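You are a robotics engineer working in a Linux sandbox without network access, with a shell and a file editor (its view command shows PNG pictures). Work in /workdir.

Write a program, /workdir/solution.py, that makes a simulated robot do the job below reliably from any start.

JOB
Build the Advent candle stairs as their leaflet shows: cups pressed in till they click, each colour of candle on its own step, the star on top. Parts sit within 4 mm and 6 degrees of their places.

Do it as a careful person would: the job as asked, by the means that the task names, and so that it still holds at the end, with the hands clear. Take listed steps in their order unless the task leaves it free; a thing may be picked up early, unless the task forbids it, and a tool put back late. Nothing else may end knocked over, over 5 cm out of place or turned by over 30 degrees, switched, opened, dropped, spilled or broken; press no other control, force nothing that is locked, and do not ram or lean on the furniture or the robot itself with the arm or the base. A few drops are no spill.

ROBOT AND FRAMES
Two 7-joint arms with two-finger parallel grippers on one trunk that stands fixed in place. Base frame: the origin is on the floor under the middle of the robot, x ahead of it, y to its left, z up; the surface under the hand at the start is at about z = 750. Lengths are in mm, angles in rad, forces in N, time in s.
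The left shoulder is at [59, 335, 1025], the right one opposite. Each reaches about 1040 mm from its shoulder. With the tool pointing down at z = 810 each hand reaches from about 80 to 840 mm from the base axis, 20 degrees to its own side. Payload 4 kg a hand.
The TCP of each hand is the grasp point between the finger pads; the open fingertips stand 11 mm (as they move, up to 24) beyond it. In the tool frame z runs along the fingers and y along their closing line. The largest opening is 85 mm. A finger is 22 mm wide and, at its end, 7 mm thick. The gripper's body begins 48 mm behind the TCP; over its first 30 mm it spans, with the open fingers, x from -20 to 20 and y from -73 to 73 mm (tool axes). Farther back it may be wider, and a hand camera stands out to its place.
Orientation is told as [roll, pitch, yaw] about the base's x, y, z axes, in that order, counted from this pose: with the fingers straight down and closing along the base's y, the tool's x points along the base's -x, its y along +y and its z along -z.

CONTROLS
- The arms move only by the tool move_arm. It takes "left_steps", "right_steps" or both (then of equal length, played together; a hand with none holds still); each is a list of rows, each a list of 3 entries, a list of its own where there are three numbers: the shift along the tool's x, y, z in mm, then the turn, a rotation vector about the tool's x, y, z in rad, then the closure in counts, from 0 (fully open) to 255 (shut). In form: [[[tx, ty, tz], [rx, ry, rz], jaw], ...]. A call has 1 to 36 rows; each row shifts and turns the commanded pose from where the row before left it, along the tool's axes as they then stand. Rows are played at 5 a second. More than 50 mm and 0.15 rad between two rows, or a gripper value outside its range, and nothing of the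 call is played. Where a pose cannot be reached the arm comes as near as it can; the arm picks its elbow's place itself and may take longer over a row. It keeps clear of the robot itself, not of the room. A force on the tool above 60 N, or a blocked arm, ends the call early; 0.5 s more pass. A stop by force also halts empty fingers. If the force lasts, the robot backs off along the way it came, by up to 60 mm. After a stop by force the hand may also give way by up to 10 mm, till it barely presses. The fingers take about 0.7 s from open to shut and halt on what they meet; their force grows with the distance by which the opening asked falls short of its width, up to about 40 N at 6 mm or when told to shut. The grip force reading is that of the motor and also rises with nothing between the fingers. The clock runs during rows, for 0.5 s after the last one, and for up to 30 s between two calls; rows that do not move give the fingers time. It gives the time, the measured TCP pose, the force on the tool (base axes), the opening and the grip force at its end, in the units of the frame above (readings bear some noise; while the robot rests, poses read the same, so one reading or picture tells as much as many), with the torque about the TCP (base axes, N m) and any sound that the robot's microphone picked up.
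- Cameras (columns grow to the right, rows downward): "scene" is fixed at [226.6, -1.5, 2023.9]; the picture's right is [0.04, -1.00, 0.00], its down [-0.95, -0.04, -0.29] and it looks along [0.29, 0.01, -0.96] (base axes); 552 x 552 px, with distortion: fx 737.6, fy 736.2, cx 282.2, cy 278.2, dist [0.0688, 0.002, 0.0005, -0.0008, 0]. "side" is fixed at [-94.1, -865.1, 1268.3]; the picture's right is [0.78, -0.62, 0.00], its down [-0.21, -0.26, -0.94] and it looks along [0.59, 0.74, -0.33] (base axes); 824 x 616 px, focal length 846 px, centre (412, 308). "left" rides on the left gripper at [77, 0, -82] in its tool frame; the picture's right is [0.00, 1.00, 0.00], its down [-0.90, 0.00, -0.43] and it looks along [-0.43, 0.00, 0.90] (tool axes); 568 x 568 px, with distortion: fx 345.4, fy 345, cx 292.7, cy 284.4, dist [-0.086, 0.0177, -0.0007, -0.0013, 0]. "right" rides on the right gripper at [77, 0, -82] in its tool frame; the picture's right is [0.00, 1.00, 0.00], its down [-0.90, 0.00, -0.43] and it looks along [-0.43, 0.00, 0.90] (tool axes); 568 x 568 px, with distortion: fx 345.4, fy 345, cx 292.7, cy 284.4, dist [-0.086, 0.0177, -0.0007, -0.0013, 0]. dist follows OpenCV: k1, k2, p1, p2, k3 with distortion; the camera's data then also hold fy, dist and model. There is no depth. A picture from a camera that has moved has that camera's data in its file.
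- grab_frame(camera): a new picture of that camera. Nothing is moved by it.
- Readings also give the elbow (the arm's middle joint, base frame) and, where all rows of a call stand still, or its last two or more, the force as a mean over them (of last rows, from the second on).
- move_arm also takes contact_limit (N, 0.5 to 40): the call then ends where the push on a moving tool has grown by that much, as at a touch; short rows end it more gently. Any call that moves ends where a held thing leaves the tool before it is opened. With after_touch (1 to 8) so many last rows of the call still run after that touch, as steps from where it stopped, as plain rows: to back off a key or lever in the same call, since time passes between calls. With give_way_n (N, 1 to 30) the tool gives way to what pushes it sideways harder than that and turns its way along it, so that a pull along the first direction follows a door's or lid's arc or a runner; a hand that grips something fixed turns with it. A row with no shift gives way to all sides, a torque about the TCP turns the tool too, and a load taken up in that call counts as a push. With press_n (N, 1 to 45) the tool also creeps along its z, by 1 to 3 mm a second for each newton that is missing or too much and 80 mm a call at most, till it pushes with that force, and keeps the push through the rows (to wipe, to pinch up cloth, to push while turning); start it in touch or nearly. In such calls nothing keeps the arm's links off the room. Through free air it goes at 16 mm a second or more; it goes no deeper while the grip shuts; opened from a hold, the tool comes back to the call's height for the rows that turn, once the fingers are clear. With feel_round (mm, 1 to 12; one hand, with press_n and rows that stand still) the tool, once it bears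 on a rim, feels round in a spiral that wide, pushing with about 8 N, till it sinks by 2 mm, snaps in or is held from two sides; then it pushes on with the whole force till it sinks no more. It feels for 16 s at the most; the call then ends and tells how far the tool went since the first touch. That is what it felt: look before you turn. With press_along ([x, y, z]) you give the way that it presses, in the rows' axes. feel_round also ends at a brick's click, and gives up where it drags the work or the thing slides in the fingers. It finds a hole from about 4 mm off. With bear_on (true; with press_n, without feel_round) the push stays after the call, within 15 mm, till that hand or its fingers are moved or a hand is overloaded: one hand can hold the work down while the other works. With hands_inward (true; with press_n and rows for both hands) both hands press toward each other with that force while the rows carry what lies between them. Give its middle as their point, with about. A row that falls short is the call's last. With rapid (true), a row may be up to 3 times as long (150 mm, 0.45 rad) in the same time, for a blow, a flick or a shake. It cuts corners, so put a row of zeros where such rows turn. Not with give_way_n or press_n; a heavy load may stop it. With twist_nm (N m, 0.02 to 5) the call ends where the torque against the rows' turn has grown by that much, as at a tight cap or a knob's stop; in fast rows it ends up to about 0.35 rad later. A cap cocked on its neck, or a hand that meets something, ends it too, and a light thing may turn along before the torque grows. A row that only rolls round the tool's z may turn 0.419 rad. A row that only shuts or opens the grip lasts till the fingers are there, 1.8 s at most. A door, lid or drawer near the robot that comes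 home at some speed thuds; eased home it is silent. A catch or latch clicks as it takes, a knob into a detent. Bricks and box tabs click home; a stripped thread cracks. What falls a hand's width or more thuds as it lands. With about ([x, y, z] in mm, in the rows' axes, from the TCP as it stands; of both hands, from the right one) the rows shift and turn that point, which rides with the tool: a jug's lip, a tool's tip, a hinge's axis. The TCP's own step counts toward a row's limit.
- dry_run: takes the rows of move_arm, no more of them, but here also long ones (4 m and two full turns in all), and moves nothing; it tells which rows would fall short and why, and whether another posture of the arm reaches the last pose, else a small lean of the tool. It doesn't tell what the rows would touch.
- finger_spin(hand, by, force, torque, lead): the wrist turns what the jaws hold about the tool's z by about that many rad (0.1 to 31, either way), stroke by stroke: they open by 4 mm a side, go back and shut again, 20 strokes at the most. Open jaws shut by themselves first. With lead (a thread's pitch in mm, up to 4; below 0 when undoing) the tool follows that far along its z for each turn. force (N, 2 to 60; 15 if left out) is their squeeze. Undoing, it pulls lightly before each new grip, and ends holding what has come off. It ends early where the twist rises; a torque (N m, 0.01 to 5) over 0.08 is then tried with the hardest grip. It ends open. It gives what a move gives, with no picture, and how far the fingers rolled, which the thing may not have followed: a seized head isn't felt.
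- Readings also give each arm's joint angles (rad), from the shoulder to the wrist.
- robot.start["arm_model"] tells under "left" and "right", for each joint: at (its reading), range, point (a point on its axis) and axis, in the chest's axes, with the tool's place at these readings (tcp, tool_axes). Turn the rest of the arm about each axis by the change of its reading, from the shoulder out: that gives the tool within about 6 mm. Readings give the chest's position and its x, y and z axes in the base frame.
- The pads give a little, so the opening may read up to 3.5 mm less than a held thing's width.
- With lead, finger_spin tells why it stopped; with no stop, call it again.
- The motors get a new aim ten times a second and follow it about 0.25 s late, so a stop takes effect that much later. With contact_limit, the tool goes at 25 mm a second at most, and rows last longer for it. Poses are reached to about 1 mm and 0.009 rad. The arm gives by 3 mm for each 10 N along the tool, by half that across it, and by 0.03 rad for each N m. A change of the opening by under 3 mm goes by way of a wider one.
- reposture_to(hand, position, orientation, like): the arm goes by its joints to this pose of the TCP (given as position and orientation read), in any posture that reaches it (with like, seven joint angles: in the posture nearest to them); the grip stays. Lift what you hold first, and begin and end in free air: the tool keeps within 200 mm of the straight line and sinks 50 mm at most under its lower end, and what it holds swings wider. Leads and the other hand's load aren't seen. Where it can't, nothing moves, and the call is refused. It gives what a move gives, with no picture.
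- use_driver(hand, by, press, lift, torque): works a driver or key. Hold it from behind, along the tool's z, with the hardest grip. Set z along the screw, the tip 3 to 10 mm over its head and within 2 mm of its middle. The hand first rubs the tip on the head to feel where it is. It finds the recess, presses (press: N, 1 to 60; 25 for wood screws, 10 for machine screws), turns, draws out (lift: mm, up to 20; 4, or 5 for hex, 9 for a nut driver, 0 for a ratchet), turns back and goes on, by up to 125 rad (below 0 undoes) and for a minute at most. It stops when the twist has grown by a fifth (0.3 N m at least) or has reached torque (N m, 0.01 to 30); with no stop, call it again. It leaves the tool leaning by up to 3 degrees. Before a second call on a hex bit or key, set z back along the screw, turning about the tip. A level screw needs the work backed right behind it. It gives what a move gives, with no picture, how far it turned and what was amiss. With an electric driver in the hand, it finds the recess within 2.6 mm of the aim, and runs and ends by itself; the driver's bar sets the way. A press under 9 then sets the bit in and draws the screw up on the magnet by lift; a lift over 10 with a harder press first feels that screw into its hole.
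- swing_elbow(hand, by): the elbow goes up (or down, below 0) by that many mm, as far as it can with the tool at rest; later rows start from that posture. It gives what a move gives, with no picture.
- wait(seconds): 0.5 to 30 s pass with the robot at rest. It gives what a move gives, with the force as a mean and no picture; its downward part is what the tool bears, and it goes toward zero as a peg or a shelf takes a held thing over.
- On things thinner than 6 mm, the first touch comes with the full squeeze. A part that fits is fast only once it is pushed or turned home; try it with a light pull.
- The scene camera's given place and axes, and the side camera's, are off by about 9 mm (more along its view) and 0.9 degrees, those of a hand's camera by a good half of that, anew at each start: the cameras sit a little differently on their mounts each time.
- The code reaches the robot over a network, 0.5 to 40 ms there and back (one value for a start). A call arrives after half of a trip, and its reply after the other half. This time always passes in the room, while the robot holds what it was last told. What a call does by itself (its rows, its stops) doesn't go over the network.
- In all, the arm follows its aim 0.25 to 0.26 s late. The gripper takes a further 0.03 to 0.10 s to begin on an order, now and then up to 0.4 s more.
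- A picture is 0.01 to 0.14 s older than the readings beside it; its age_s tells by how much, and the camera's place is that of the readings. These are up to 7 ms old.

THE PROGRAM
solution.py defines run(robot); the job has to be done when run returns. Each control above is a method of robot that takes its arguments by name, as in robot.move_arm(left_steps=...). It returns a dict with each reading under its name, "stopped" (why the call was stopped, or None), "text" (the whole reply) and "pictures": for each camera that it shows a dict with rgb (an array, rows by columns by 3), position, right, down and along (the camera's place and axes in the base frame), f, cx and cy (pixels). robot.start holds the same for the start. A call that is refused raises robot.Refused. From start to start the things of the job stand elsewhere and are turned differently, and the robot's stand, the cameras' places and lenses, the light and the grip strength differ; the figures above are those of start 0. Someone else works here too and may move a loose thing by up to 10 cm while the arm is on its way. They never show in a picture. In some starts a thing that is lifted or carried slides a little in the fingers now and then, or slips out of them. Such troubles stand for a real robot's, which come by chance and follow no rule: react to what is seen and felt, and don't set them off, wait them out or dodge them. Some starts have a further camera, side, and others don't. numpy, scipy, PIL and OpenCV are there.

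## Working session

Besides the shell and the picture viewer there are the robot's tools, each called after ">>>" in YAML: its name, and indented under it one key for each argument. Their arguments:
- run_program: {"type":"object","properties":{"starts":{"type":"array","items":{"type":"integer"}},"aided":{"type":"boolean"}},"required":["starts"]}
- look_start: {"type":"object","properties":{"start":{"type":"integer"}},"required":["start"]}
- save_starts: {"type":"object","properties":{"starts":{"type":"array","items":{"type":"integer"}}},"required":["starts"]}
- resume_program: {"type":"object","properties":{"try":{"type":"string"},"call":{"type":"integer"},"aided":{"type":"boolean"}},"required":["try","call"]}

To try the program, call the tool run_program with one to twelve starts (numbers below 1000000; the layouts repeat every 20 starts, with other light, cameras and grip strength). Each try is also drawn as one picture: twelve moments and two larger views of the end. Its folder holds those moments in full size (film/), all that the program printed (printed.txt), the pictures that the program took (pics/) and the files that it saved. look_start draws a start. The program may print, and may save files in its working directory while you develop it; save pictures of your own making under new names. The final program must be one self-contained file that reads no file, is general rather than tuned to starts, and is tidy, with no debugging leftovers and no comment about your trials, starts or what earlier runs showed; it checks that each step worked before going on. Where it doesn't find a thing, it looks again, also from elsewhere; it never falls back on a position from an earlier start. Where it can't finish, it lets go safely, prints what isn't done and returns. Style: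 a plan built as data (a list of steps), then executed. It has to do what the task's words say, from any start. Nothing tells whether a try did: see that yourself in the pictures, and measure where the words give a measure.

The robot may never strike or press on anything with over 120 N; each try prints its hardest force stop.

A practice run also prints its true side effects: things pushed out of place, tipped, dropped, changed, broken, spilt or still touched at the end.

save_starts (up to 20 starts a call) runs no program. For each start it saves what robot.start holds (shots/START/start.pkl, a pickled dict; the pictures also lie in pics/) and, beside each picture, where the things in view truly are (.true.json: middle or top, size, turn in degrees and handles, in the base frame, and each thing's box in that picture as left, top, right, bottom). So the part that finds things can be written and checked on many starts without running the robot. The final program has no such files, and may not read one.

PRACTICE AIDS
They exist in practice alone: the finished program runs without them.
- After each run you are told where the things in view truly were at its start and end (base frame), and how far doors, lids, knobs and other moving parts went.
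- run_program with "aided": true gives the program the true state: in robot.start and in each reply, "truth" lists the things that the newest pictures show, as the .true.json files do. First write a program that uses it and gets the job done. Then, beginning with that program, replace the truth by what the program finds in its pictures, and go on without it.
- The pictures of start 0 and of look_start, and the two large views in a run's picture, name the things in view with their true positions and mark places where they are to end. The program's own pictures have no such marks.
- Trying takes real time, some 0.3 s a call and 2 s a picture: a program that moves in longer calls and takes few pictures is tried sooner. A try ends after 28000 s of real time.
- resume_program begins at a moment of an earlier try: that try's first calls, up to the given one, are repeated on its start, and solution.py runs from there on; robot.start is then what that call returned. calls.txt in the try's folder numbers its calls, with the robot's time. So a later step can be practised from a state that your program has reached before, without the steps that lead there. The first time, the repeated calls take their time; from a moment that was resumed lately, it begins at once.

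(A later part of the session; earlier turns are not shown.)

```bash
cd /workdir; cat src/b_view.py
```

```text
# ---------------------------------------------------------------- pictures and edge fitting

# Colours as paths through (log red/green, log blue/green), counted from the table's colour.
TINTS = {
    "table": [(0.0, 0.03), (0.0, -0.03)],
    "white": [(0.2, 0.2), (0.26, 0.13)],
    "wood": [(0.37, -0.02), (0.55, -0.38), (0.85, -0.7)],
    "gold": [(0.26, -0.15), (0.33, -0.7), (0.5, -1.3), (0.9, -1.5), (1.1, -1.0)],
    "red": [(0.95, -0.15), (1.7, 0.0)],
    "green": [(-0.15, -0.45), (-0.6, -0.45)],
    "blue": [(0.15, 0.6), (-0.1, 1.0)],
}


@lru_cache(maxsize=None)
def tint_table():
    """The nearest tint for each cell of a grid of colours, 50 cells to the unit."""
    cells = np.stack(np.meshgrid(*[np.arange(256) / 50 - 2.56] * 2, indexing="ij"), -1)
    distances = []
    for path in map(np.array, TINTS.values()):
        spots = np.vstack([np.linspace(a, b, 16) for a, b in zip(path, path[1:])])
        distances.append(np.min([np.linalg.norm(cells - spot, axis=2) for spot in spots], 0))
    return np.argmin(distances, 0).astype(np.uint8)


class View:
    """A picture of a hand camera; the hand's mount is the correction of the camera's given pose."""

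    def __init__(self, picture, hand):
        self.hand, self.tool = hand, hand.pose
        self.given = pose(picture["position"], unit([picture["right"], picture["down"], picture["along"]]).T)
        self.gripper = Thing("gripper", self.tool, shape=gripper_in_view(round(hand.opening, 1)))
        self.focal = float(picture["f"]), float(picture.get("fy", picture["f"]))
        self.centre = float(picture["cx"]), float(picture["cy"])
        self.distortion = [float(value) for value in picture.get("dist", np.zeros(5))]
        self.rgb = cv2.GaussianBlur(np.asarray(picture["rgb"], np.float32), (0, 0), 0.7)
        self.size = np.array(self.rgb.shape[1::-1])
        self.tones = np.sqrt(self.rgb + 12)

    def relative_to(self, frame):
        """The same picture for things that are posed in that frame."""
        twin = copy.copy(self)
        twin.given, twin.tool = inverse(frame) @ self.given, inverse(frame) @ self.tool
        twin.gripper = self.gripper.at(twin.tool)
        return twin

    @property
    def camera(self):
        return self.given @ self.hand.mount

    @property
    def chroma(self):
        logs = np.log(cv2.GaussianBlur(self.rgb, (0, 0), 0.8) + 4)
        return logs[..., [0, 2]] - logs[..., [1]]

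    def table_chroma(self):
        """The most common colour of the table below the hand."""
        ground = lattice((120, 10), (250, 10), (0, 1)) + [*self.tool[:2, 3], TABLE]
        pixels = self.pixels(ground)
        columns, rows = pixels[self.inside(pixels)].astype(int).T
        colours = self.chroma[rows, columns][self.clear[rows, columns]]
        alike = np.linalg.norm(colours[:, None] - colours, axis=2) < 0.06
        return np.median(colours[alike[alike.sum(1).argmax()]], 0)

    @cached_property
    def tints(self):
        cells = np.clip((self.chroma - self.hand.table_chroma + 2.56) * 50 + 0.5, 0, 255).astype(int)
        return tint_table()[cells[..., 0], cells[..., 1]]

    def tinted(self, *names):
        return np.isin(self.tints, [list(TINTS).index(name) for name in names])

    @cached_property
    def clear(self):
        """The part of the picture that the gripper leaves free."""
        return ~self.covered([self.gripper], 4)

    @cached_property
    def grain(self):
        """The edges' directions as (cos, sin) of the doubled angle, scaled by how firm they are."""
        tones = 2 * self.tones - self.tones.mean(2, keepdims=True)
        dx, dy = (cv2.Sobel(tones, cv2.CV_32F, *order, scale=0.25) for order in ((1, 0), (0, 1)))
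        xx, xy, yy = (dx * dx).sum(2), (dx * dy).sum(2), (dy * dy).sum(2)
        return cv2.GaussianBlur(np.dstack([xx - yy, 2 * xy]) / (xx + yy + 1.0)[..., None], (0, 0), 0.9)

    def project(self, points):
        """Pixels of points that are given in the camera's frame."""
        k1, k2, p1, p2, k3 = self.distortion
        depth = np.maximum(points[..., 2], 5.0)
        x, y = np.clip(points[..., 0] / depth, -2.5, 2.5), np.clip(points[..., 1] / depth, -2.5, 2.5)
        square = x * x + y * y
        radial = 1 + square * (k1 + square * (k2 + square * k3))
        (fx, fy), (cx, cy) = self.focal, self.centre
        return np.stack([cx + fx * (x * radial + 2 * p1 * x * y + p2 * (square + 2 * x * x)),
                         cy + fy * (y * radial + p1 * (square + 2 * y * y) + 2 * p2 * x * y)], -1)

    def pixels(self, points):
        return self.project(apply(inverse(self.camera), points))

    def inside(self, pixels, margin=4):
        return ((pixels >= margin) & (pixels < self.size - margin)).all(-1)

    def shows(self, point):
        pixel = self.pixels(point)
        return self.inside(pixel) and self.clear[int(pixel[1]), int(pixel[0])]

    def takes_in(self, thing):
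        """Whether enough of a thing's edges lie in the picture to tell if it is there."""
        return len(self.contour(thing)[0]) >= 50

    def covered(self, things, grown=0):
        """A mask of the things, grown by that many pixels."""
        mask = np.zeros(self.rgb.shape[:2], np.uint8)
        for thing in things:
            for solid in thing.shape.solids:
                pixels = self.pixels(apply(thing.pose, np.vstack([solid, (solid + np.roll(solid, 1, 0)) / 2])))
                cv2.fillConvexPoly(mask, cv2.convexHull(pixels.round().astype(np.int32)), 1)
        if grown:
            mask = cv2.dilate(mask, np.ones((2 * grown + 1, 2 * grown + 1), np.uint8))
        return mask > 0

    def contour(self, thing, others=(), camera=None):
        """The thing's visible edge points in its own frame, with their pixels and normals."""
        camera = self.camera if camera is None else camera
        local = inverse(camera) @ thing.pose
        eye = inverse(local)[:3, 3]
        edges = thing.shape.contour(eye)
        edges = edges[self.inside(self.project(apply(local, edges[:, :3])))]
        edges = edges[~thing.shape.hides(edges[:, :3], eye, -0.2)]
        for other in [self.gripper, *others]:
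            relative = inverse(other.pose) @ thing.pose
            if not may_cover(other.shape, thing.shape, relative, eye):
                continue
            grown = 0.4 if other is self.gripper else -0.2
            edges = edges[~other.shape.hides(apply(relative, edges[:, :3]), apply(relative, eye), grown)]
        pixels = self.project(apply(local, edges[:, :3]))
        along = unit(self.project(apply(local, edges[:, :3] + 0.2 * edges[:, 3:])) - pixels)
        return edges[:, :3], pixels, along[:, ::-1] * [-1, 1]

    def profiles(self, pixels, normals, reach):
        """The colour contrast along each normal, every half pixel from -reach to reach."""
        offsets = np.arange(-2 * reach - 2, 2 * reach + 3) / 2
        spots = pixels[:, None] + offsets[:, None] * normals[:, None]
        along = normals[:, None, ::-1] * [1, -1]
        tones = sum(sample(self.tones, spots + side * along) for side in (-1.2, 0, 1.2)) / 3
        change = tones[:, 4:] - tones[:, :-4]
        grey = change.mean(2, keepdims=True)
        return np.linalg.norm(grey + 2 * (change - grey), axis=2)

    def match(self, pixels, normals, reach):
        """The offset of the most likely edge along each normal, and a weight for it."""
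        contrast = self.profiles(pixels, normals, reach)
        offsets = np.arange(-2 * reach + 1, 2 * reach) / 2
        before, at, after = contrast[:, :-2], contrast[:, 1:-1], contrast[:, 2:]
        merit = np.where((at >= before) & (at > after), firm(at) * np.exp(-(offsets / reach) ** 2), 0)
        rows, best = np.arange(len(pixels)), merit.argmax(1)
        before, at, after = before[rows, best], at[rows, best], after[rows, best]
        fine = 0.25 * (after - before) / np.maximum(2 * at - before - after, 1e-6)
        found = merit[rows, best] > 0
        return np.where(found, offsets[best] + fine, reach), firm(at) * found


def may_cover(front, back, relative, eye):
    """Whether two shapes' bounding spheres overlap as seen from eye, which is in the frame of back."""
    rays = [front.middle - apply(relative, eye), apply(relative, back.middle) - apply(relative, eye)]
    sines = np.array([front.radius, back.radius]) / np.linalg.norm(rays, axis=1)
    return sines.max() >= 1 or angle(*rays) < np.arcsin(sines).sum()


def firm(contrast):
    """How surely a contrast is an edge and not grain, from 0 to 1."""
    return contrast ** 2 / (contrast ** 2 + 0.8 ** 2)


def sample(image, pixels, outside=None):
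    border = cv2.BORDER_REPLICATE if outside is None else cv2.BORDER_CONSTANT
    return cv2.remap(image, np.ascontiguousarray(pixels, np.float32), None, cv2.INTER_LINEAR,
                     borderMode=border, borderValue=outside or 0)


def fit_edges(arrange, spread, reaches):
    """Finds the values for which arrange(values), a list of (view, camera, thing, others), fits best.

    spread is how far each value is expected to be from zero, reaches the search widths in pixels.
    """
    spread = np.asarray(spread, float)
    values = np.zeros(len(spread))
    for reach in reaches:
        arrangement = arrange(values)
        varied = [arrange(values + 1e-3 * step) for step in np.diag(spread)]
        slopes, offsets, weights = [np.zeros((0, len(spread)))], [[]], [[]]
        for index, (view, camera, thing, others) in enumerate(arrangement):
            points, pixels, normals = view.contour(thing, others, camera)
            if len(points) == 0:
                continue
            moved = [view.project(apply(inverse(other[index][1]) @ other[index][2].pose, points)) for other in varied]
            slopes.append(1e3 * ((np.array(moved) - pixels) * normals).sum(2).T)
            offset, weight = view.match(pixels, normals, reach)
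            offsets.append(offset)
            weights.append(weight)
        slopes, offsets, weights = np.vstack(slopes), np.concatenate(offsets), np.concatenate(weights)
        step = np.zeros(len(spread))
        for width in np.geomspace(0.6 * reach, max(0.5, 0.18 * reach), 6):
            trust = weights / (1 + ((offsets - slopes @ step) / width) ** 2) ** 2
            normal = slopes.T @ (slopes * trust[:, None]) + np.eye(len(spread))
            step = np.linalg.solve(normal, slopes.T @ (trust * offsets) - values / spread)
        values = values + step * spread
    return values


def refined(thing, views, others, spread, reaches=(6, 4, 3, 2), axes=np.eye(3)):
    """The thing moved to fit the views; spread holds three shifts and three turns in the given axes."""
    spread = np.asarray(spread, float)
    freedom = np.kron(np.eye(2), axes)[:, spread > 0]
    cameras = [view.camera for view in views]

    def moved(values):
        return thing.at(nudged(thing.pose, freedom @ values, thing.shape.middle))

    def arrange(values):
        trial = moved(values)
        return [(view, camera, trial, others) for view, camera in zip(views, cameras)]

    return moved(fit_edges(arrange, spread[spread > 0], reaches))


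def support(thing, views, others=(), shift=None):
    """The share of the thing's visible edges that the views confirm, or of those that a shift would move."""
    confirmed, total = 0.0, 10
    for view in views:
        points, pixels, normals = view.contour(thing, others)
        if len(points):
            offsets, weights = view.match(pixels, normals, 3)
            telling = np.ones(len(points))
            if shift is not None:
                telling = np.abs(((view.pixels(apply(thing.pose, points + shift)) - pixels) * normals).sum(1))
            confirmed += (telling * weights * np.exp(-(offsets / 1.2) ** 2)).sum()
            total += telling.sum()
    return confirmed / total


def lattice(*axes):
    """All combinations of values; each axis is given as (largest size, step)."""
    values = [np.arange(-(size // step), size // step + 1) * step for size, step in axes]
    return np.array(list(itertools.product(*values)))


def searched(thing, views, others, frames, shifts, keep=1):
    """The thing at those of the frames, each with its best shift (in its own axes), that suit the views best."""
    results = []
    for frame in frames:
        scores, count = np.zeros(len(shifts)), 20
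        for view in views:
            points, _, normals = view.contour(thing.at(frame), others)
            stride = 1 + len(points) // 130
            points, normals = points[::stride], normals[::stride]
            if len(points):
                local = inverse(view.camera) @ frame
                pixels = view.project(np.float32(apply(local, points)) + np.float32(shifts @ local[:3, :3].T)[:, None])
                doubled = np.c_[normals[:, 0] ** 2 - normals[:, 1] ** 2, 2 * normals[:, 0] * normals[:, 1]]
                scores += stride * (sample(view.grain, pixels, 0).reshape(len(shifts), -1) @ doubled.ravel())
                count += stride * len(points)
        results.append((scores.max() / count, frame @ pose(shifts[scores.argmax()])))
    results.sort(key=lambda result: -result[0])
    return [thing.at(frame) for _, frame in results[:keep]]


def tint_shares(thing, views, others=()):
    """The share of each tint within the thing's visible outline; all zero if it is not in view."""
    counts = np.zeros(len(TINTS))
    for view in views:
        eye = view.camera[:3, 3]
        nearer = [other for other in others if np.linalg.norm(other.middle - eye) < np.linalg.norm(thing.middle - eye)
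                  and other.kind in ("cup", "candle", "star")]
        own = cv2.erode(view.covered([thing]).astype(np.uint8), np.ones((3, 3), np.uint8)) > 0
        counts += np.bincount(view.tints[own & view.clear & ~view.covered(nearer)], minlength=len(TINTS))
    return dict(zip(TINTS, counts / (counts.sum() + 30)))
```

```bash
cd /workdir; cat src/c_find.py src/d_scene.py
```

```text
# ---------------------------------------------------------------- finding things

FIXTURES = {"holder": (240, 64, 48), "star block": (140, 72, 30), "candle block": (170, 60, 30),
            "cup block": (216, 56, 22)}
COLOURS = {"red": "red", "yellow": "gold", "green": "green", "blue": "blue"}
CONVINCING = 0.4
CELL = 4.0
GROUND = np.stack(np.meshgrid(np.arange(120, 940, CELL), np.arange(-720, 720, CELL), indexing="ij"), -1)
FLAT = np.array([1, 1, 0, 0, 0, 0.02])


def nearest_cell(point):
    return np.unravel_index(np.linalg.norm(GROUND - point[:2], axis=2).argmin(), GROUND.shape[:2])


def ground_maps(views, masks, z):
    """For each view its mask laid out on the ground grid at height z."""
    points = np.dstack([GROUND, np.full(GROUND.shape[:2], z)])
    return np.array([sample(np.asarray(mask, np.float32), view.pixels(points), 0) for view, mask in zip(views, masks)])


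def ground_share(views, masks, usable, z):
    """For each cell of the ground grid at height z, the share of the views of it in which the mask is set."""
    both = ground_maps(views, [np.dstack([mask * use, use]) for mask, use in zip(masks, usable)], z).sum(0)
    return both[..., 0] / (both[..., 1] + 0.2)


def table_area(views):
    """For each cell of the ground grid, how far it lies inside the table's edge; zero outside."""
    table = ground_maps(views, [view.tinted("table") & view.clear for view in views], TABLE).max(0) > 0.5
    table = cv2.morphologyEx(table.astype(np.uint8), cv2.MORPH_OPEN, np.ones((5, 5), np.uint8))
    if table.any():
        cv2.fillConvexPoly(table, cv2.convexHull(cv2.findNonZero(table)), 1)
    return CELL * cv2.distanceTransform(np.pad(table, 1), cv2.DIST_L2, 3)[1:-1, 1:-1]


def footprint(things):
    """The cells of the ground grid that the things stand on."""
    cells = np.c_[GROUND.reshape(-1, 2), np.full(GROUND.size // 2, TABLE + 5)]
    inside = np.zeros(len(cells), bool)
    for thing in things:
        near = np.linalg.norm(cells - thing.middle, axis=1) < thing.shape.radius
        inside[near] |= thing.distance(cells[near]) < 0
    return inside.reshape(GROUND.shape[:2])


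def peaks(scores, count, apart):
    """The best cells of a map, at least that many mm apart."""
    scores, found = scores.copy(), []
    while len(found) < count and scores.max() > 0:
        cell = np.unravel_index(scores.argmax(), scores.shape)
        found.append(cell)
        scores[np.linalg.norm(GROUND - GROUND[cell], axis=2) < apart] = 0
    return found


def tracked(thing, views, others, reach, height=0.0):
    """A thing that stands flat, found again within reach of its pose."""
    yaws = lattice((min(reach / 100, 0.13), 0.025))[:, 0]
    frames = [nudged(thing.pose, np.array([0, 0, 0, 0, 0, yaw])) for yaw in yaws]
    step = np.clip(reach / 8, 1, 2)
    best = searched(thing, views, others, frames, lattice((reach, step), (reach, step), (0, 1)))[0]
    return refined(best, views, others, 2 * FLAT + [0, 0, height, 0, 0, 0], (5, 3, 2))


def lengthwise_support(fixture, views, others):
    """The support for a fixture, with extra weight on the edges that tell whether it has slid along its length."""
    return (support(fixture, views, others) + support(fixture, views, others, np.array([1.0, 0, 0]))) / 2


def find_fixture(kind, views, others, height=0.0):
    """The holder or a block, wherever it stands; None if the views do not show it."""
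    length, width, top = FIXTURES[kind]
    masks = [view.tinted("wood") / 2 + ~view.tinted("table") / 2 for view in views]
    wood = ground_share(views, masks, [view.clear for view in views], TABLE + top) * (table_area(views) > 0)
    wood[footprint(others)] = 0
    offsets = lattice((140, CELL), (140, CELL)).reshape(71, 71, 2)
    yaws, scores = np.arange(24) * np.pi / 24, []
    for yaw in yaws:
        outside = (np.abs(offsets @ turn([0, 0, yaw])[:2, :2]) - [length / 2, width / 2]).max(2)
        inner, rim = outside < 0, (outside > 3) & (outside < 16)
        scores.append(cv2.filter2D(wood, -1, np.float32(inner / inner.sum() - rim / rim.sum())))
    best, merit = None, 0.42
    for cell in peaks(np.max(scores, 0) - 0.25, 8, 50):
        yaw = yaws[np.argmax([score[cell] for score in scores])]
        for flip in (0, np.pi) if kind in ("holder", "star block") else (0,):
            trial = tracked(Thing(kind, upright(*GROUND[cell], yaw + flip)), views, others, 30, height)
            trial_merit = support(trial, views, others)
            if trial_merit > merit:
                best, merit = trial, trial_merit
        if merit > 0.62:
            break
    return best


def find_leaflets(views):
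    """The leaflets, from the straight near edges of the large white areas."""
    white = ground_share(views, [view.tinted("white") for view in views], [view.clear for view in views], TABLE)
    pieces = cv2.connectedComponentsWithStats((white > 0.45).astype(np.uint8))
    large = np.isin(pieces[1], 1 + np.flatnonzero(pieces[2][1:, cv2.CC_STAT_AREA] > 300))
    large &= (GROUND[..., 0] > 400) & (GROUND[..., 0] < 860)
    columns = np.flatnonzero(large.any(0))
    edge, leaflets = GROUND[large.argmax(0)[columns], columns], []
    while len(edge) > 20 and len(leaflets) < 4:
        lines = [(a, unit(b - a)) for a, b in zip(edge[::2], edge[16::2]) if abs(b[0] - a[0]) < 0.6 * (b[1] - a[1])]
        fits = [(np.abs((edge - a) @ [along[1], -along[0]]) < 4) & (np.abs((edge - a) @ along) < 300)
                for a, along in lines]
        on = max(fits, key=np.sum, default=np.zeros(len(edge), bool))
        if on.sum() < 20:
            break
        slope, offset = np.polyfit(edge[on, 1], edge[on, 0], 1)
        y = np.median(edge[on, 1])
        leaflet = Thing("leaflet", upright(offset + slope * y, y, np.arctan2(-1, -slope)))
        frames = [nudged(leaflet.pose, np.r_[leaflet.pose[:3, 0] * slide, 0, 0, yaw])
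                  for slide in np.arange(-160, 161, 40) for yaw in (-0.015, 0, 0.015)]
        leaflet = searched(leaflet, views, [], frames, lattice((20, 2), (6, 2), (0, 1)))[0]
        leaflet = refined(leaflet, views, [], 3 * FLAT)
        if support(leaflet, views) > 0.3:
            leaflets.append(leaflet)
            on |= np.abs(apply(inverse(leaflet.pose), np.c_[edge, 0 * edge[:, 0]])[:, 0]) < 230
        edge = edge[~on]
    return leaflets


def find_clutter(views, known):
    """Low obstacles for whatever else stands on the table."""
    usable = [view.clear & ~view.covered(known, 3) for view in views]
    other = ground_share(views, [~view.tinted("table") for view in views], usable, TABLE + 10) > 0.8
    other &= table_area(views) > 15
    count, pieces = cv2.connectedComponents(cv2.morphologyEx(other.astype(np.uint8), cv2.MORPH_OPEN, np.ones((4, 4))))
    clutter = []
    for piece in range(1, count):
        cells = GROUND[pieces == piece]
        for strip in np.array_split(cells, 1 + len(cells) // 300):
            corners = (cv2.convexHull(np.float32(strip))[:, 0] + lattice((2, 2), (2, 2))[:, None]).reshape(-1, 2)
            solid = np.vstack([np.c_[corners, np.full(len(corners), z)] for z in (TABLE, TABLE + 60)])
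            clutter.append(Thing("clutter", pose(), shape=Shape([solid[ConvexHull(solid).vertices]])))
    return clutter


def tints_of(part):
    """The tints in which a part shows; brass also mirrors the white of the lamps."""
    return {"cup": ("gold", "white"), "star": ("white",)}.get(part.kind) or (COLOURS[part.colour],)


def evidence(part, views, others):
    """How well edges and colours bear out a part at its pose, from 0 to 1."""
    shares = tint_shares(part, views, others)
    own = sum(shares[tint] for tint in tints_of(part)) / (0.12 if part.kind == "star" else 0.3)
    return min(1.0, own) * np.clip(1.3 - 3 * shares["table"], 0, 1) * support(part, views, others)


def likelihood(part, views, others):
    """The evidence for a loose part, less if it is one patch of a larger thing or rests in an unusual way."""
    surface = apply(part.pose, part_skin(part.kind))
    if not part.seat and any(np.mean(other.distance(surface) < -3) > 0.06 for other in others):
        return 0.0
    strange, total = 0, 20
    for view in views:
        rim = view.covered([part], 7) & view.clear & ~view.covered([part, *others], 3)
        strange, total = strange + (rim & ~view.tinted("table")).sum(), total + rim.sum()
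    return evidence(part, views, others) * (1 - 0.6 * strange / total) * (1 - 0.05 * part.tilt)


def closest(views, point, count):
    return sorted(views, key=lambda view: (not view.shows(point), np.linalg.norm(view.camera[:3, 3] - point)))[:count]


def find_seated(socket, fixture, views, others):
    """The part that stands in a socket, or sticks in it part of the way; None if there is none."""
    part = Thing(socket.kind, seated_pose(socket, fixture), seat=socket)
    shares = tint_shares(part, views, others)
    if socket.kind == "candle":
        part.colour = max(COLOURS, key=lambda colour: shares[COLOURS[colour]])
    best = refined(part, views, others, [0.5, 0.5, 0.5, 0.015, 0.015, 0], (3, 2))
    merit = evidence(best, views, others)
    if merit < 0.55 and sum(shares[tint] for tint in tints_of(part)) > 0.1:
        frames = [nudged(part.pose, np.r_[0, 0, 0, tilt, 0], (0, 0, socket.depth))
                  for tilt in lattice((0.25, 0.06), (0.25, 0.06))]
        stuck = searched(part, closest(views, part.middle, 3), others, frames, np.arange(socket.depth)[:, None] * UP)[0]
        stuck = refined(stuck, views, others, [0.7, 0.7, 2, 0.04, 0.04, 0.01], (4, 3, 2))
        if evidence(stuck, views, others) > max(merit + 0.1, CONVINCING + 0.08):
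            return stuck
    return best if merit > CONVINCING else None


def colour_spots(part, views, known, area, count):
    """Places in the area where the views agree on something of the part's colour that no known thing explains."""
    masks, usable = [], []
    for view in views:
        alike = [thing for thing in known if thing.kind not in FIXTURES]
        mask = view.tinted(*tints_of(part))
        if part.kind != "candle":
            mask = mask | (view.tinted("wood", "gold") & ~view.covered(known, 2))
        masks.append(mask)
        usable.append(view.clear & ~view.covered(alike, 2))
    heights = TABLE + np.arange(10, 110, 14)
    shares = np.array([ground_share(views, masks, usable, z) for z in heights]) ** 2
    shares = np.array([cv2.blur(share, (5, 5)) - 0.7 * cv2.blur(share, (21, 21)) for share in shares])
    shares *= np.linspace(1, 0.7, len(heights))[:, None, None] * area
    return [np.r_[GROUND[cell], heights[shares[(slice(None), *cell)].argmax()]]
            for cell in peaks(shares.max(0) - 0.06, count, 34)]


ON_EDGE = 1.289
RESTING_TILTS = {"cup": (0, 0.82, 1.87, np.pi), "candle": (0, np.pi / 2), "star": (0, np.pi / 2, ON_EDGE)}


def is_round(kind, tilt):
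    """Whether a part with that tilt is the same from all sides."""
    return kind != "star" and np.sin(tilt) < 0.1


def resting(kind, tilt, azimuth, x, y, floor=TABLE):
    """The pose of a part that rests with that tilt, its middle over (x, y)."""
    axes = turn([0, 0, azimuth]) @ turn([0, tilt, 0])
    if kind == "star" and tilt != ON_EDGE:
        axes = axes @ turn([0, 0, np.pi / 2])
    shape = SHAPES[kind]
    place = np.array([x, y, 0]) - axes @ shape.middle
    place[2] = floor - (np.vstack(shape.solids) @ axes[2]).min()
    return pose(place, axes)


def find_resting(part, spot, views, known):
    """The part near the spot, in the best of the ways in which it can rest on a level surface."""
    column = np.c_[np.tile(spot[:2], (50, 1)), TABLE + 2 * np.arange(50)]
    floors = {TABLE} | {float(column[thing.distance(column) < 0.1, 2].max(initial=TABLE))
                        for thing in known if thing.kind in FIXTURES}
    count, along = {"cup": (16, 8), "candle": (64, 40), "star": (40, 30)}[part.kind]
    views = [view for view in views if view.inside(view.pixels(spot), -40)]
    nearest, trials = closest(views, spot, 3), []
    for floor, tilt in itertools.product(floors, RESTING_TILTS[part.kind]):
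        azimuths = np.arange(1 if is_round(part.kind, tilt) else count) * 2 * np.pi / count
        frames = [resting(part.kind, tilt, azimuth, *spot[:2], floor) for azimuth in azimuths]
        shifts = lattice((along, 2), (8, 2), (0, 1)) @ frames[0][:3, :3]
        rough = searched(part, nearest, known, frames, shifts, keep=12)
        spread = [2, 2, 0, 0, 0, 0 if is_round(part.kind, tilt) else 0.12]
        for trial in sorted(rough, key=lambda trial: -support(trial, nearest, known))[:3]:
            trials.append(refined(trial, views, known, spread, (4, 3, 2)))
    return max(trials, key=lambda trial: likelihood(trial, views, known))


def find_leaning(part, spot, views, known):
    """The part near the spot in any attitude; this needs close views from several sides."""
    frames = []
    for tilt in np.arange(0, 2.4, 0.26):
        count = 1 + int(22 * np.sin(tilt))
        rolls = (-0.6, 0, 0.6, np.pi / 2) if part.kind == "star" else (0,)
        for azimuth, roll in itertools.product(np.arange(count) * 2 * np.pi / count, rolls):
            axes = resting(part.kind, tilt, azimuth, 0, 0)[:3, :3] @ turn([0, 0, roll])
            frames.append(pose(spot - axes @ part.shape.middle, axes))
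    across, along, step = (8, 11, 2.6) if part.kind == "cup" else (16, 32, 4)
    trials = searched(part, views, known, frames, lattice((across, step), (across, step), (along, step)), keep=10)
    trials = [refined(trial, views, known, [5, 5, 5, 0.2, 0.2, 0.2], (12, 8, 6, 4, 3, 2)) for trial in trials]
    return max(trials, key=lambda trial: likelihood(trial, views, known))


def calibrate(views, fixtures, parts, seen=None):
    """Corrects the camera mounts and the fixtures' poses so that all views agree.

    seen, if given, holds the first fixture as each view shows it alone and guides the first step.
    """
    hands = list(dict.fromkeys(view.hand for view in views))
    spread = np.r_[np.tile([5, 5, 5, 0.01, 0.01, 0.01], len(hands)), np.tile([6, 6, 0.04], len(fixtures))]

    def unpack(values):
        mounts = values[:6 * len(hands)].reshape(-1, 6)
        moves = values[6 * len(hands):].reshape(-1, 3)
        return ({hand: hand.mount @ pose(m[:3], turn(m[3:])) for hand, m in zip(hands, mounts)},
                [f.at(nudged(f.pose, np.r_[m[:2], 0, 0, 0, m[2]])) for f, m in zip(fixtures, moves)])

    def arrange(values):
        mounts, moved = unpack(values)
        return [(view, view.given @ mounts[view.hand], thing, [other for other in moved if other is not thing] + parts)
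                for view in views for thing in moved]

    def disagreement(values):
        mounts, moved = unpack(values * spread)
        corners = np.vstack([rectangle(x, 48, 64, z) for x, z in STEPS])
        return np.concatenate([values] + [
            (view.project(apply(inverse(view.given @ mounts[view.hand]) @ moved[0].pose, corners))
             - view.pixels(apply(alone.pose, corners))).ravel() for view, alone in zip(views, seen)])

    if seen:
        values = least_squares(disagreement, np.zeros(len(spread)), loss="soft_l1", f_scale=2).x * spread
    else:
        values = fit_edges(arrange, spread, (6, 4, 3, 2, 2))
    mounts, moved = unpack(values)
    for hand in hands:
        hand.mount = mounts[hand]
    return moved


# ---------------------------------------------------------------- what stands where

class Trouble(Exception):
    """Something is not as expected, so the table has to be looked over again."""


class Scene:
    """The holder, the blocks, the parts and the obstacles, as they were last seen."""

    def __init__(self):
        self.fixtures, self.parts, self.leaflets, self.clutter = {}, [], [], []
        self.clicked, self.refuted, self.examined, self.shoved = set(), [], [], []
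        self.area, self.background = None, footprint([])

    def known(self, but=None):
        return [thing for thing in [*self.fixtures.values(), *self.parts, *self.leaflets] if thing is not but]

    def part_in(self, socket):
        return next((part for part in self.parts if part.seat == socket), None)

    def seat(self, socket):
        return seated_pose(socket, self.fixtures[socket.fixture])

    def is_home(self, part):
        return bool(part.seat) and np.linalg.norm(part.middle - part.at(self.seat(part.seat)).middle) < 3

    def lying_over(self, socket):
        """The loose parts that bar the way into a socket."""
        surface = apply(self.seat(socket), part_skin(socket.kind))
        column = np.vstack([surface + rise * UP for rise in (0, 20, 40)])
        return [part for part in self.parts if not part.seat and part.distance(column).min() < 1]

    def is_free(self, socket):
        return socket.fixture in self.fixtures and not self.part_in(socket) and not self.lying_over(socket)

    def spare_sockets(self, kind):
        return [socket for socket in SOCKETS
                if socket.kind == kind and socket.fixture != "holder" and self.is_free(socket)]

    @property
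    def level(self):
        """The height above which only the leaflets are in the way."""
        tops = [apply(thing.pose, np.vstack(thing.shape.solids))[:, 2].max()
                for thing in [*self.fixtures.values(), *self.parts]]
        return max([TABLE + 108, *tops]) + 25

    def crowding(self, points, but=None):
        """A cost that grows as the points come close to things; infinite if they touch one."""
        cost = 0.0 if points[:, 2].min() > TABLE + 0.5 else np.inf
        for thing in self.known(but) + self.clutter:
            near = points[np.linalg.norm(points - thing.middle, axis=1) < thing.shape.radius + 25]
            if len(near):
                gap = thing.distance(near).min() - {"leaflet": 8, "clutter": 2}.get(thing.kind, 0)
                cost += np.inf if gap < 0.5 else max(0.0, 12 / (gap + 0.5) - 0.7)
        return cost

    def follow(self, kind, views, others=()):
        """Finds a fixture again, near its last pose or else anywhere; its parts go with it."""
        before = self.fixtures.get(kind)
        own = [part for part in self.parts if part.seat and part.seat.fixture == kind]
        rest = [thing for thing in [*self.known(before), *others] if thing not in own]

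        def carried(fixture):
            return [part.at(fixture.pose @ inverse(before.pose) @ part.pose) for part in own]

        def merit(fixture):
            return lengthwise_support(fixture, views, rest + carried(fixture)) if fixture else 0.0

        best = before and tracked(before, views, rest + own, 8)
        if merit(best) < 0.58:
            elsewhere = find_fixture(kind, views, [other for other in self.fixtures.values() if other is not before])
            best = elsewhere if merit(elsewhere) > merit(best) + 0.05 else best
        if not best or support(best, views, rest + carried(best)) < CONVINCING:
            return False
        for part, moved in zip(own, carried(best)):
            part.pose = moved.pose
        self.fixtures[kind] = best
        return True

    def seated_parts(self, fixture, views):
        found = []
        for socket in SOCKETS:
            if socket in self.clicked and socket.fixture == fixture.kind:
                found.append(Thing(socket.kind, seated_pose(socket, fixture), seat=socket))
            elif socket.fixture == fixture.kind:
                part = find_seated(socket, fixture, views, self.known(self.fixtures[fixture.kind]) + [fixture] + found)
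                found += [part] if part else []
        return found

    def doubts(self, part):
        """How often a close look has not borne out a part at about this place."""
        return sum(np.linalg.norm(place - part.middle) < 15 for place in self.refuted)

    def spots(self, wanted, views, count):
        """Likely places of a loose part: on the table, within reach, and not on the other things there."""
        area = (self.area > 5) & (GROUND[..., 0] < 800) & (np.abs(GROUND[..., 1]) < 660) & ~self.background
        return colour_spots(wanted, views, self.known(), area, count)

    def new_spots(self, wanted, views):
        """The three likeliest places that have had the fewest close looks."""
        def looks(spot):
            return sum(np.linalg.norm((place - spot)[:2]) < 25 for place in self.examined)

        return sorted(self.spots(wanted, views, 9), key=looks)[:3]

    def add_loose(self, wanted, count, views):
        """Adds up to that many parts of one sort that lie or stand outside the sockets."""
        def credit(part):
            return likelihood(part, views, self.known()) - 0.25 * self.doubts(part)

        trials = [find_resting(wanted, spot, views, self.known()) for spot in self.spots(wanted, views, count + 3)]
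        for part in sorted(trials, key=credit, reverse=True):
            if count and credit(part) > CONVINCING + 0.08:
                self.parts.append(part)
                count -= 1

    def missing(self, held):
        """How many parts of each (kind, colour) are neither known nor among the held ones."""
        return Counter(step[:2] for step in PLAN) - Counter((part.kind, part.colour) for part in self.parts + held)

    def read(self, views, held):
        """Takes everything anew from views of the whole table; held lists the parts in the hands."""
        self.parts, self.area = [], table_area(views)
        for kind in FIXTURES:
            if not self.follow(kind, views):
                self.fixtures.pop(kind, None)
        self.leaflets = self.leaflets or find_leaflets(views)
        for kind, fixture in list(self.fixtures.items()):
            ways = [fixture] + [fixture.at(fixture.pose @ upright(0, 0, np.pi, 0))] * (kind == "star block")
            self.fixtures[kind], seated = max(((way, self.seated_parts(way, views)) for way in ways),
                                              key=lambda pair: len(pair[1]))
            self.parts += seated
        for (kind, colour), count in self.missing(held).items():
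            self.add_loose(Thing(kind, pose(), colour), count, views)
        self.clutter = find_clutter(views, self.known())
        if not self.missing(held):
            self.background = cv2.dilate(np.uint8(footprint(self.clutter)), np.ones((5, 5), np.uint8)) > 0
```

```bash
cd /workdir; cat src/e_arm.py src/f_plan.py
```

```text
# ---------------------------------------------------------------- the arms

DOWN = np.diag([-1.0, 1.0, -1.0])
ELBOW_UP = [-0.5, 0.4, -1.2, 1.5, 0.4, 1.6, 2.4]
JAW_COUNTS = {0.4: 255, 9.0: 230, 25.1: 180, 45.2: 120, 65.0: 60, 85.3: 0}
SHUT, WIDE = 0.4, 85.0
# How well it is known how a part sits in the fingers.
ASSUMED, DOUBTFUL, MEASURED = range(3)


def tool_pose(x, y, z, yaw):
    return upright(x, y, yaw, z) @ pose(axes=DOWN)


def onlooker_pose(point, yaw):
    """A pose from which the hand's camera sees a point from the side, at a safe distance."""
    return pose(point, turn(yaw * UP) @ turn([0, -0.52, 0]) @ DOWN) @ pose((48, 0, -179))


def lean_and_yaw(tool):
    """The tool's orientation as a yaw with the fingers down, followed by a lean (a rotation vector)."""
    lean = swing(-UP, tool[:3, 2])
    return lean, yaw_of(turn(-lean) @ tool[:3, :3] @ DOWN)


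def rows_along(start, path, jaw, stride, sweep):
    """The rows that lead through the poses of a path, each within stride mm and sweep rad."""
    rows = []
    for goal in path:
        shift, spin = goal[:3, 3] - start[:3, 3], turn_vector(start[:3, :3].T @ goal[:3, :3])
        count = 1 + int(max(np.linalg.norm(shift) / stride, np.linalg.norm(spin) / sweep))
        for index in range(count):
            axes = start[:3, :3] @ turn(spin * index / count)
            rows.append([(axes.T @ shift / count).tolist(), (spin / count).tolist(), jaw])
        start = goal
    return rows


class Hand:
    """An arm with its gripper and camera; load is the part that it holds, posed in the tool frame."""

    def __init__(self, robot, name, readings):
        self.robot, self.name, self.readings = robot, name, readings
        self.side = 1 if name == "left" else -1
        model = readings["arm_model"][name]
        chest = pose(readings["chest position"], np.transpose(readings["chest axes"]))
        joints = apply(chest, [*model["point"][1::2], model["tcp"]])
        self.shoulder = joints[0]
        self.upper_arm, self.forearm, self.length = np.linalg.norm(np.diff(joints, axis=0), axis=1)
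        self.mount, self.table_chroma = pose(), None
        self.jaw, self.load, self.grip, self.hold = 0, None, None, ASSUMED
        self.avoided, self.heard_click = [], False

    @property
    def pose(self):
        axes = Rotation.from_euler("xyz", self.readings[self.name + "_orientation"]).as_matrix()
        return pose(self.readings[self.name + "_position"], axes @ DOWN)

    @property
    def opening(self):
        return self.readings[self.name + "_gripper_width"]

    @property
    def held(self):
        """The load where it is now, in a list that is empty if there is none."""
        return [self.load.at(self.pose @ self.load.pose)] if self.load else []

    def station(self, x, y, z, yaw):
        """A pose with the fingers down, given for the left hand and mirrored for the right."""
        return tool_pose(x, self.side * y, z, self.side * yaw)

    def wrist(self, tool):
        """The arm's stretch, the wrist's bend and its roll (0 to 2 pi) at a tool pose, with the elbow up."""
        span = tool[:3, 3] - self.length * tool[:3, 2] - self.shoulder
        stretch, along = np.linalg.norm(span), unit(span)
        back = (stretch ** 2 + self.forearm ** 2 - self.upper_arm ** 2) / (2 * stretch)
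        rise = turn(-0.3 * self.side * along) @ unit(UP - along * along[2])
        elbow = tool[:3, :3].T @ (np.sqrt(max(self.forearm ** 2 - back ** 2, 0)) * rise - back * along)
        return stretch, angle(elbow, -UP), np.arctan2(elbow[1], elbow[0]) % (2 * np.pi)

    def strain(self, tool):
        """A cost that grows towards the arm's limits; infinite beyond them."""
        stretch, bend, roll = self.wrist(tool)
        margins = np.array([(self.upper_arm + self.forearm - 12 - stretch) / 70, (stretch - 265) / 70,
                            (bend - 0.25) / 0.4, (2.0 - bend) / 0.2, (np.pi - 0.25 - abs(roll - np.pi)) / 0.4])
        return np.inf if margins.min() < 0 else 3 * (np.maximum(1 - margins, 0) ** 2).sum() + stretch / 300

    def avoid(self, tool, cost=1.5):
        """Makes poses like this one dearer, so that a step that has to be repeated is done another way."""
        self.avoided.append((tool, cost))

    def reluctance(self, tool):
        return sum(cost for tried, cost in self.avoided
                   if np.linalg.norm((tool - tried)[:3, 3]) < 12 and np.linalg.norm((tool - tried)[:3, :3]) < 0.6)

    def winding(self, tool):
        """The tool's yaw, counted so that turning from one such yaw to another keeps off the wrist's stop."""
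        roll = self.wrist(tool)[2]
        if np.allclose(tool, self.pose):
            roll = np.pi - self.side * self.readings[self.name + "_joint angles"][6]
        span = tool[:3, 3] - self.length * tool[:3, 2] - self.shoulder
        about = np.arctan2(span[1], span[0]) + roll
        return about + wrapped(lean_and_yaw(tool)[1] - about)

    def reaches(self, path):
        for scale in (1, 1.5, 2, 3, 5, 8):
            rows = rows_along(self.pose, path, self.jaw, 45 * scale, 0.14 * scale)
            if len(rows) <= 36:
                break
        return "every row is in reach" in self.robot.dry_run(**{self.name + "_steps": rows[:36]})["text"]

    def note(self, reply):
        self.readings.update(reply)
        self.heard_click |= any(line.startswith("heard") and ("snap" in line or "click" in line)
                                for line in reply["text"].splitlines())
        if self.load and self.opening < self.grip.width - 5:
            kind, self.load = self.load.kind, None
            raise Trouble(f"the {kind} has slipped out of the {self.name} hand")

    def play(self, rows, **options):
        """Plays rows in as many calls as they need; tells whether they were stopped."""
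        for first in range(0, len(rows), 36):
            self.note(self.robot.move_arm(**{self.name + "_steps": rows[first:first + 36]}, **options))
            if self.readings["stopped"]:
                return True
        return False

    def rest(self, count):
        return [[[0, 0, 0], [0, 0, 0], self.jaw]] * count

    def move(self, path, stride=45):
        """Follows a path through free air and comes to rest."""
        rows = rows_along(self.pose, path, self.jaw, stride, 0.14) + self.rest(4 if stride > 20 else 1)
        if self.play(rows) or np.linalg.norm((self.pose - path[-1])[:3, 3]) > 12:
            raise Trouble(f"the {self.name} hand did not get where it was sent")

    def feel(self, goal, force, stride):
        """Moves to the goal unless it meets that force, and ends without pressing; tells whether it met it."""
        met = self.play(rows_along(self.pose, [goal], self.jaw, stride, 0.05) + self.rest(1), contact_limit=force)
        if not met and self.pose[2, 3] > goal[2, 3] + 3:
            self.play(rows_along(goal, [shifted(goal, (self.pose - goal)[2, 3] * UP)], self.jaw, 5, 0.05))
        return met

    def settle(self, goal, point):
        """Corrects a pose that is nearly reached, above all at one point of the tool."""
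        self.move([goal], 10)
        for _ in range(3):
            error = apply(goal, point) - apply(self.pose, point)
            if np.linalg.norm(error * [1, 1, 0.5]) < 0.6:
                break
            self.move([shifted(self.pose, 0.6 * error)], 10)

    def set_opening(self, opening):
        self.jaw = round(np.interp(opening, list(JAW_COUNTS), list(JAW_COUNTS.values())))

    def work_fingers(self, opening):
        self.set_opening(opening)
        self.play(self.rest(4))

    def straighten(self, goal):
        """Goes to a high pose by the joints, into the posture that the planning assumes; tells whether it did."""
        orientation = Rotation.from_matrix(goal[:3, :3] @ DOWN).as_euler("xyz")
        try:
            self.note(self.robot.reposture_to(hand=self.name, position=goal[:3, 3].tolist(),
                                              orientation=orientation.tolist(), like=ELBOW_UP))
        except self.robot.Refused:
            return False
        return True

    def look(self):
        view = View(self.robot.grab_frame(camera=self.name)["pictures"][self.name], self)
        if self.table_chroma is None:
            self.table_chroma = view.table_chroma()
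        return view


# ---------------------------------------------------------------- planning a move of a part

# A way to hold a part: the pads meet its axis at height, depth behind their tips; the tool is
# rolled about that axis and leans about its closing line.
Grip = namedtuple("Grip", "width opening height depth roll lean cost")
# Where a part is to go: its pose there, the socket if there is one, and how the part is turned in it.
Goal = namedtuple("Goal", "pose socket turn cost")
Transfer = namedtuple("Transfer", "cost hand grip stance hold goal")
# The fingertips start behind a part, or on top of it, and take it along the way.
Shove = namedtuple("Shove", "cost hand start way on_top")


def grips(kind, rough):
    """The ways to hold a part; rough ones serve only to bring it into the open or to turn it over."""
    for lean in np.radians(np.arange(-90, 91, 7.5)):
        cost = 4 * lean ** 2 + 2 * max(0.0, lean - 0.3)
        if kind == "cup":
            for opening in (44, 34):
                height = 17.4 + 8 * np.cos(lean) + 11 * abs(np.sin(lean))
                yield Grip(26, opening, height, 8, 0, lean, cost + (44 - opening) / 3)
            if rough and abs(lean) < 0.9:
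                yield Grip(38, 54, 15.4, 8, 0, np.pi + lean, cost + 6)
        elif kind == "candle":
            heights = (70, 55, 40) + (25, 10, 82) * rough if abs(lean) > 0.8 else (70,)
            for height, opening in itertools.product(heights, (36, 27)):
                yield Grip(20, opening, height, 18, 0, lean, cost + abs(70 - height) / 10 + (36 - opening) / 5)
            if abs(lean) < 0.3:
                yield Grip(20, 30, 83, 7, 0, lean, cost + 6)
        else:
            yield Grip(12, 30, 68, 18, 0, lean, cost)
            for height in (60, 40) + (15,) * rough if abs(lean) > 0.5 else ():
                yield Grip(12, 21, height, 9, 0, lean, cost + 4 + (60 - height) / 10)
            yield Grip(57, 70, 67.3, 10, np.pi / 2, lean, cost + 5)
            if abs(lean) > 0.75:
                yield Grip(35, 48, 32, 10, np.pi / 2, lean, cost + 5)
            if rough and abs(lean) > 1.2:
                yield Grip(18, 32, 14, 10, np.pi / 2, lean, cost + 5)
                yield Grip(12, 21, 63, -8, 0, lean, cost + 8)


def stances(part):
    """The poses that describe a part equally well; a round part that is tilted gets a level y axis."""
    frame, count = part.pose, 2
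    if is_round(part.kind, part.tilt):
        count = 24
    elif part.kind != "star":
        across = unit(np.cross(UP, frame[:3, 2]))
        frame = pose(frame[:3, 3], np.c_[np.cross(across, frame[:3, 2]), across, frame[:3, 2]])
    return [frame @ upright(0, 0, 2 * np.pi * index / count, 0) for index in range(count)]


def grasp_pose(kind, stance, grip):
    """The tool's pose for a grip, raised so that the fingertips stay above what the part rests on."""
    tip = fingertip(grip.width)
    axes = turn([0, 0, grip.roll]) @ turn([0, grip.lean, 0]) @ DOWN
    tool = stance @ pose((0, 0, grip.height), axes) @ pose((0, 0, grip.depth - tip))
    floor = apply(stance, np.vstack(SHAPES[kind].solids))[:, 2].min()
    lowest = apply(tool, box((-11, 11), (-grip.width / 2, grip.width / 2), (tip,)))[:, 2].min()
    return shifted(tool, UP * max(0.0, floor + 1.5 - lowest))


def socket_goals(scene, sockets):
    return [Goal(scene.seat(socket) @ upright(0, 0, yaw, 0), socket, yaw, 0) for socket in sockets
            for yaw in np.linspace(0, 2 * np.pi, 2 if socket.kind == "star" else 24, endpoint=False)]


def open_places(scene, part):
    """Three roomy places on the table in front of the robot, near the part if there are such."""
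    usable = (scene.area > 70) & (np.abs(GROUND[..., 0] - 440) < 150) & (np.abs(GROUND[..., 1]) < 380)
    places = GROUND[::3, ::3][usable[::3, ::3]]
    places = np.c_[places, np.full(len(places), TABLE + 10)]
    room = np.min([thing.distance(places) for thing in scene.known(part) + scene.clutter], 0)
    merit = np.minimum(room, 75) - 0.05 * np.linalg.norm(places - part.middle, axis=1)
    for _ in range(3):
        best = places[merit.argmax()]
        merit[np.linalg.norm(places - best, axis=1) < 110] = -np.inf
        yield best[:2]


def body(opening, load=None):
    """Points on the hand and on its load, in the tool frame."""
    points = hand_skin(round(opening))
    return np.vstack([points, apply(load.pose, part_skin(load.kind))]) if load else points


def raised(scene, tool, points):
    """The tool's pose, lifted until the points that ride with it pass over everything but the leaflets."""
    return shifted(tool, UP * max(0.0, scene.level - apply(tool, points)[:, 2].min()))


def route(scene, hand, start, goal, points, level=False):
    """The poses of a way that goes straight up, then across, and ends raised above the goal.

    On a level route the tool gives up its lean before it goes across.
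    """
    def gap(tool):
        return min([leaflet.distance(apply(tool, points)).min() for leaflet in scene.leaflets], default=np.inf)

    first, last = raised(scene, start, points), raised(scene, goal, points)
    stops = [np.r_[tool[:3, 3], lean_and_yaw(tool)[0], hand.winding(at)] for tool, at in ((first, start), (last, last))]
    if level:
        stops[1:1] = [stop * [1, 1, 1, 0.2, 0.2, 0.2, 1] for stop in stops]
    between = []
    for a, b in zip(stops, stops[1:]):
        count = 1 + int(max(np.linalg.norm((b - a)[:3]) / 90, np.linalg.norm((b - a)[3:]) / 0.4))
        between += list(np.linspace(a, b, count + 1)[1:])
    wanted = min(30, gap(first), gap(last))
    path = [first]
    for values in between[:-1]:
        tool = raised(scene, pose(values[:3], turn(values[3:6]) @ turn(values[6] * UP) @ DOWN), points)
        while gap(tool) < wanted and tool[0, 3] > 300:
            tool = shifted(tool, [-10, 0, 0])
        path.append(tool)
    return path + [last]


class Planner:
    """Chooses the hand, the grip and the turn at either end of a part's move."""

    def __init__(self, scene, hands, part):
        self.scene, self.hands, self.part = scene, hands, part
        self.crowdings = {}

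    def cost_at(self, hand, tool, openings, load):
        """The cost of coming down to a pose with a load, or of lifting it from there."""
        cost = 4 * angle(tool[:3, 2], -UP) ** 2 + hand.strain(tool) + hand.reluctance(tool)
        if cost < np.inf:
            cost += hand.strain(raised(self.scene, tool, body(openings[0], load)))
        if cost < np.inf:
            key = (openings, tool.round(2).tobytes())
            if key not in self.crowdings:
                self.crowdings[key] = self.scene.crowding(apply(tool, hand_skin(*openings)), self.part)
            cost += self.crowdings[key]
        return cost

    def placings(self, hand, grip, hold, goals):
        """The goals that the hand can serve, as (cost, goal, the tool's winding), the best first."""
        options = []
        for goal in goals:
            tool = goal.pose @ inverse(hold)
            cost = goal.cost + self.cost_at(hand, tool, (grip.width, grip.width + 10), self.part.at(hold))
            if cost < np.inf:
                options.append((cost, goal, hand.winding(tool)))
        return sorted(options, key=lambda option: option[0])

    def transfers(self, goals, count, frame=None):
        """The best ways to pick the part up, where it is or else at frame, and bring it to one of the goals."""
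        found, kind = [], self.part.kind
        for grip in sorted(grips(kind, not all(goal.socket for goal in goals)), key=lambda grip: grip.cost):
            if not goals or len(found) >= count and grip.cost + 5 > found[count - 1].cost:
                break
            for hand in self.hands:
                placings = {}
                for stance in stances(self.part if frame is None else self.part.at(frame)):
                    tool = grasp_pose(kind, stance, grip)
                    hold = inverse(tool) @ stance
                    cost = grip.cost + self.cost_at(hand, tool, (grip.width, grip.opening), self.part.at(hold))
                    key = (hold.round(1) + 0).tobytes()
                    if cost < np.inf and key not in placings:
                        placings[key] = self.placings(hand, grip, hold, goals)
                    if cost < np.inf and placings[key]:
                        winding = hand.winding(tool)
                        options = [(other + 0.3 * abs(there - winding), goal) for other, goal, there in placings[key]]
                        extra, goal = min(options, key=lambda option: option[0])
                        found.append(Transfer(cost + extra, hand, grip, stance, hold, goal))
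            found.sort(key=lambda transfer: transfer.cost)
        return found[:count]

    def goal_lists(self, sockets):
        """Lists of goals for the part: the first of the sockets, then the others, then places on the table.

        A place on the table costs as much as the move from there to a socket would.
        """
        kind = self.part.kind
        yield socket_goals(self.scene, sockets[:1])
        yield socket_goals(self.scene, sockets[1:])
        onward = socket_goals(self.scene, sockets)[::1 if kind == "star" else 3]
        for tilt in RESTING_TILTS[kind]:
            goals = []
            for place, azimuth in itertools.product(open_places(self.scene, self.part), np.arange(8) * np.pi / 4):
                frame = resting(kind, tilt, azimuth, *place)
                if azimuth == 0 or not is_round(kind, tilt):
                    cost = min([60] + [transfer.cost for transfer in self.transfers(onward, 1, frame)])
                goals += [Goal(frame @ upright(0, 0, roll, 0), None, 0, cost) for roll in (0, np.pi)]
            yield goals

    def hanging_goals(self, hand):
        """Goals on the table for a load that fits no resting pose, just as it hangs from the upright tool."""
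        height = TABLE + 2 + body(hand.grip.width, hand.load)[:, 2].max()
        return [Goal(tool_pose(*place, height, yaw) @ hand.load.pose, None, 0, 0)
                for place in open_places(self.scene, self.part) for yaw in np.arange(8) * np.pi / 4]

    def tightness(self, frame):
        """How crowded the fingers would be round the part at that pose, at best, with the tool about upright."""
        kind, costs = self.part.kind, [50]
        for grip, stance in itertools.product(grips(kind, True), stances(self.part.at(frame))):
            tool = grasp_pose(kind, stance, grip)
            if angle(tool[:3, 2], -UP) < 0.1:
                costs.append(self.scene.crowding(apply(tool, hand_skin(grip.width, grip.opening)), self.part))
        return min(costs)

    def shoves(self):
        """Ways to bring the part out of a tight place with shut fingers, the best first."""
        part, found = self.part, []
        surface = apply(part.pose, part_skin(part.kind))
        headings = np.arctan2(part.pose[1, 2], part.pose[0, 2]) + np.arange(16) * np.pi / 8

        def room(shift):
            return np.min([thing.distance(surface + shift) for thing in self.scene.known(part) + self.scene.clutter], 0)

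        for heading, length in itertools.product(headings, (20, 35, 50, 70, 95, 130, 180)):
            ahead, aside, _ = turn(heading * UP).T
            way, shares = length * ahead, np.linspace(0, 1, 2 + length // 25)
            if (min(room(share * way).min() for share in shares) < min(room(0).min(), 0) - 2
                    or self.scene.area[nearest_cell(part.middle + way)] < 50):
                continue
            after = shifted(part.pose, way)
            if room(way).min() > 2:
                tilt = min(RESTING_TILTS[part.kind], key=lambda tilt: abs(tilt - part.tilt))
                after = resting(part.kind, tilt, headings[0], *(part.middle + way)[:2])
            outcome = self.tightness(after) - 0.3 * np.minimum(room(way), 30).mean() + length / 40
            behind = part.middle + (((surface - part.middle) @ ahead).min() - 16) * ahead
            spots = [(np.r_[behind[:2], surface[:, 2].min() + 4], False)]
            if part.kind == "star" and abs(part.pose[2, 1]) > 0.98:
                spots.append((apply(part.pose, (0, 0, 48)) + 7 * UP, True))
            if part.kind == "candle" and abs(ahead @ part.pose[:3, 2]) > 0.97:
                spots += [(apply(part.pose, (0, 0, height)) + 11 * UP, True) for height in (14, 42, 72)]
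            for (spot, on_top), hand, offset, quarter in itertools.product(spots, self.hands, (-3, 0, 3), range(4)):
                start = tool_pose(*spot + offset * aside + fingertip(SHUT) * UP, heading + quarter * np.pi / 2)
                cost = max(self.cost_at(hand, shifted(start, share * way), (SHUT,), None) for share in shares[::-1])
                cost += 10 * sum(np.linalg.norm(start[:3, 3] - earlier) < 15 for earlier in self.scene.shoved)
                if cost < np.inf:
                    found.append(Shove(cost + outcome + 0.2 * abs(offset) - 3 * on_top, hand, start, way, on_top))
        return sorted(found, key=lambda shove: shove.cost)

    def path(self, transfer):
        """The whole way of a transfer, from where the hand is."""
        hand, grip = transfer.hand, transfer.grip
        pick, place = (frame @ inverse(transfer.hold) for frame in (transfer.stance, transfer.goal.pose))
        return [*route(self.scene, hand, hand.pose, pick, body(grip.opening)), pick,
                *route(self.scene, hand, pick, place, body(grip.width, self.part.at(transfer.hold))), place]
```

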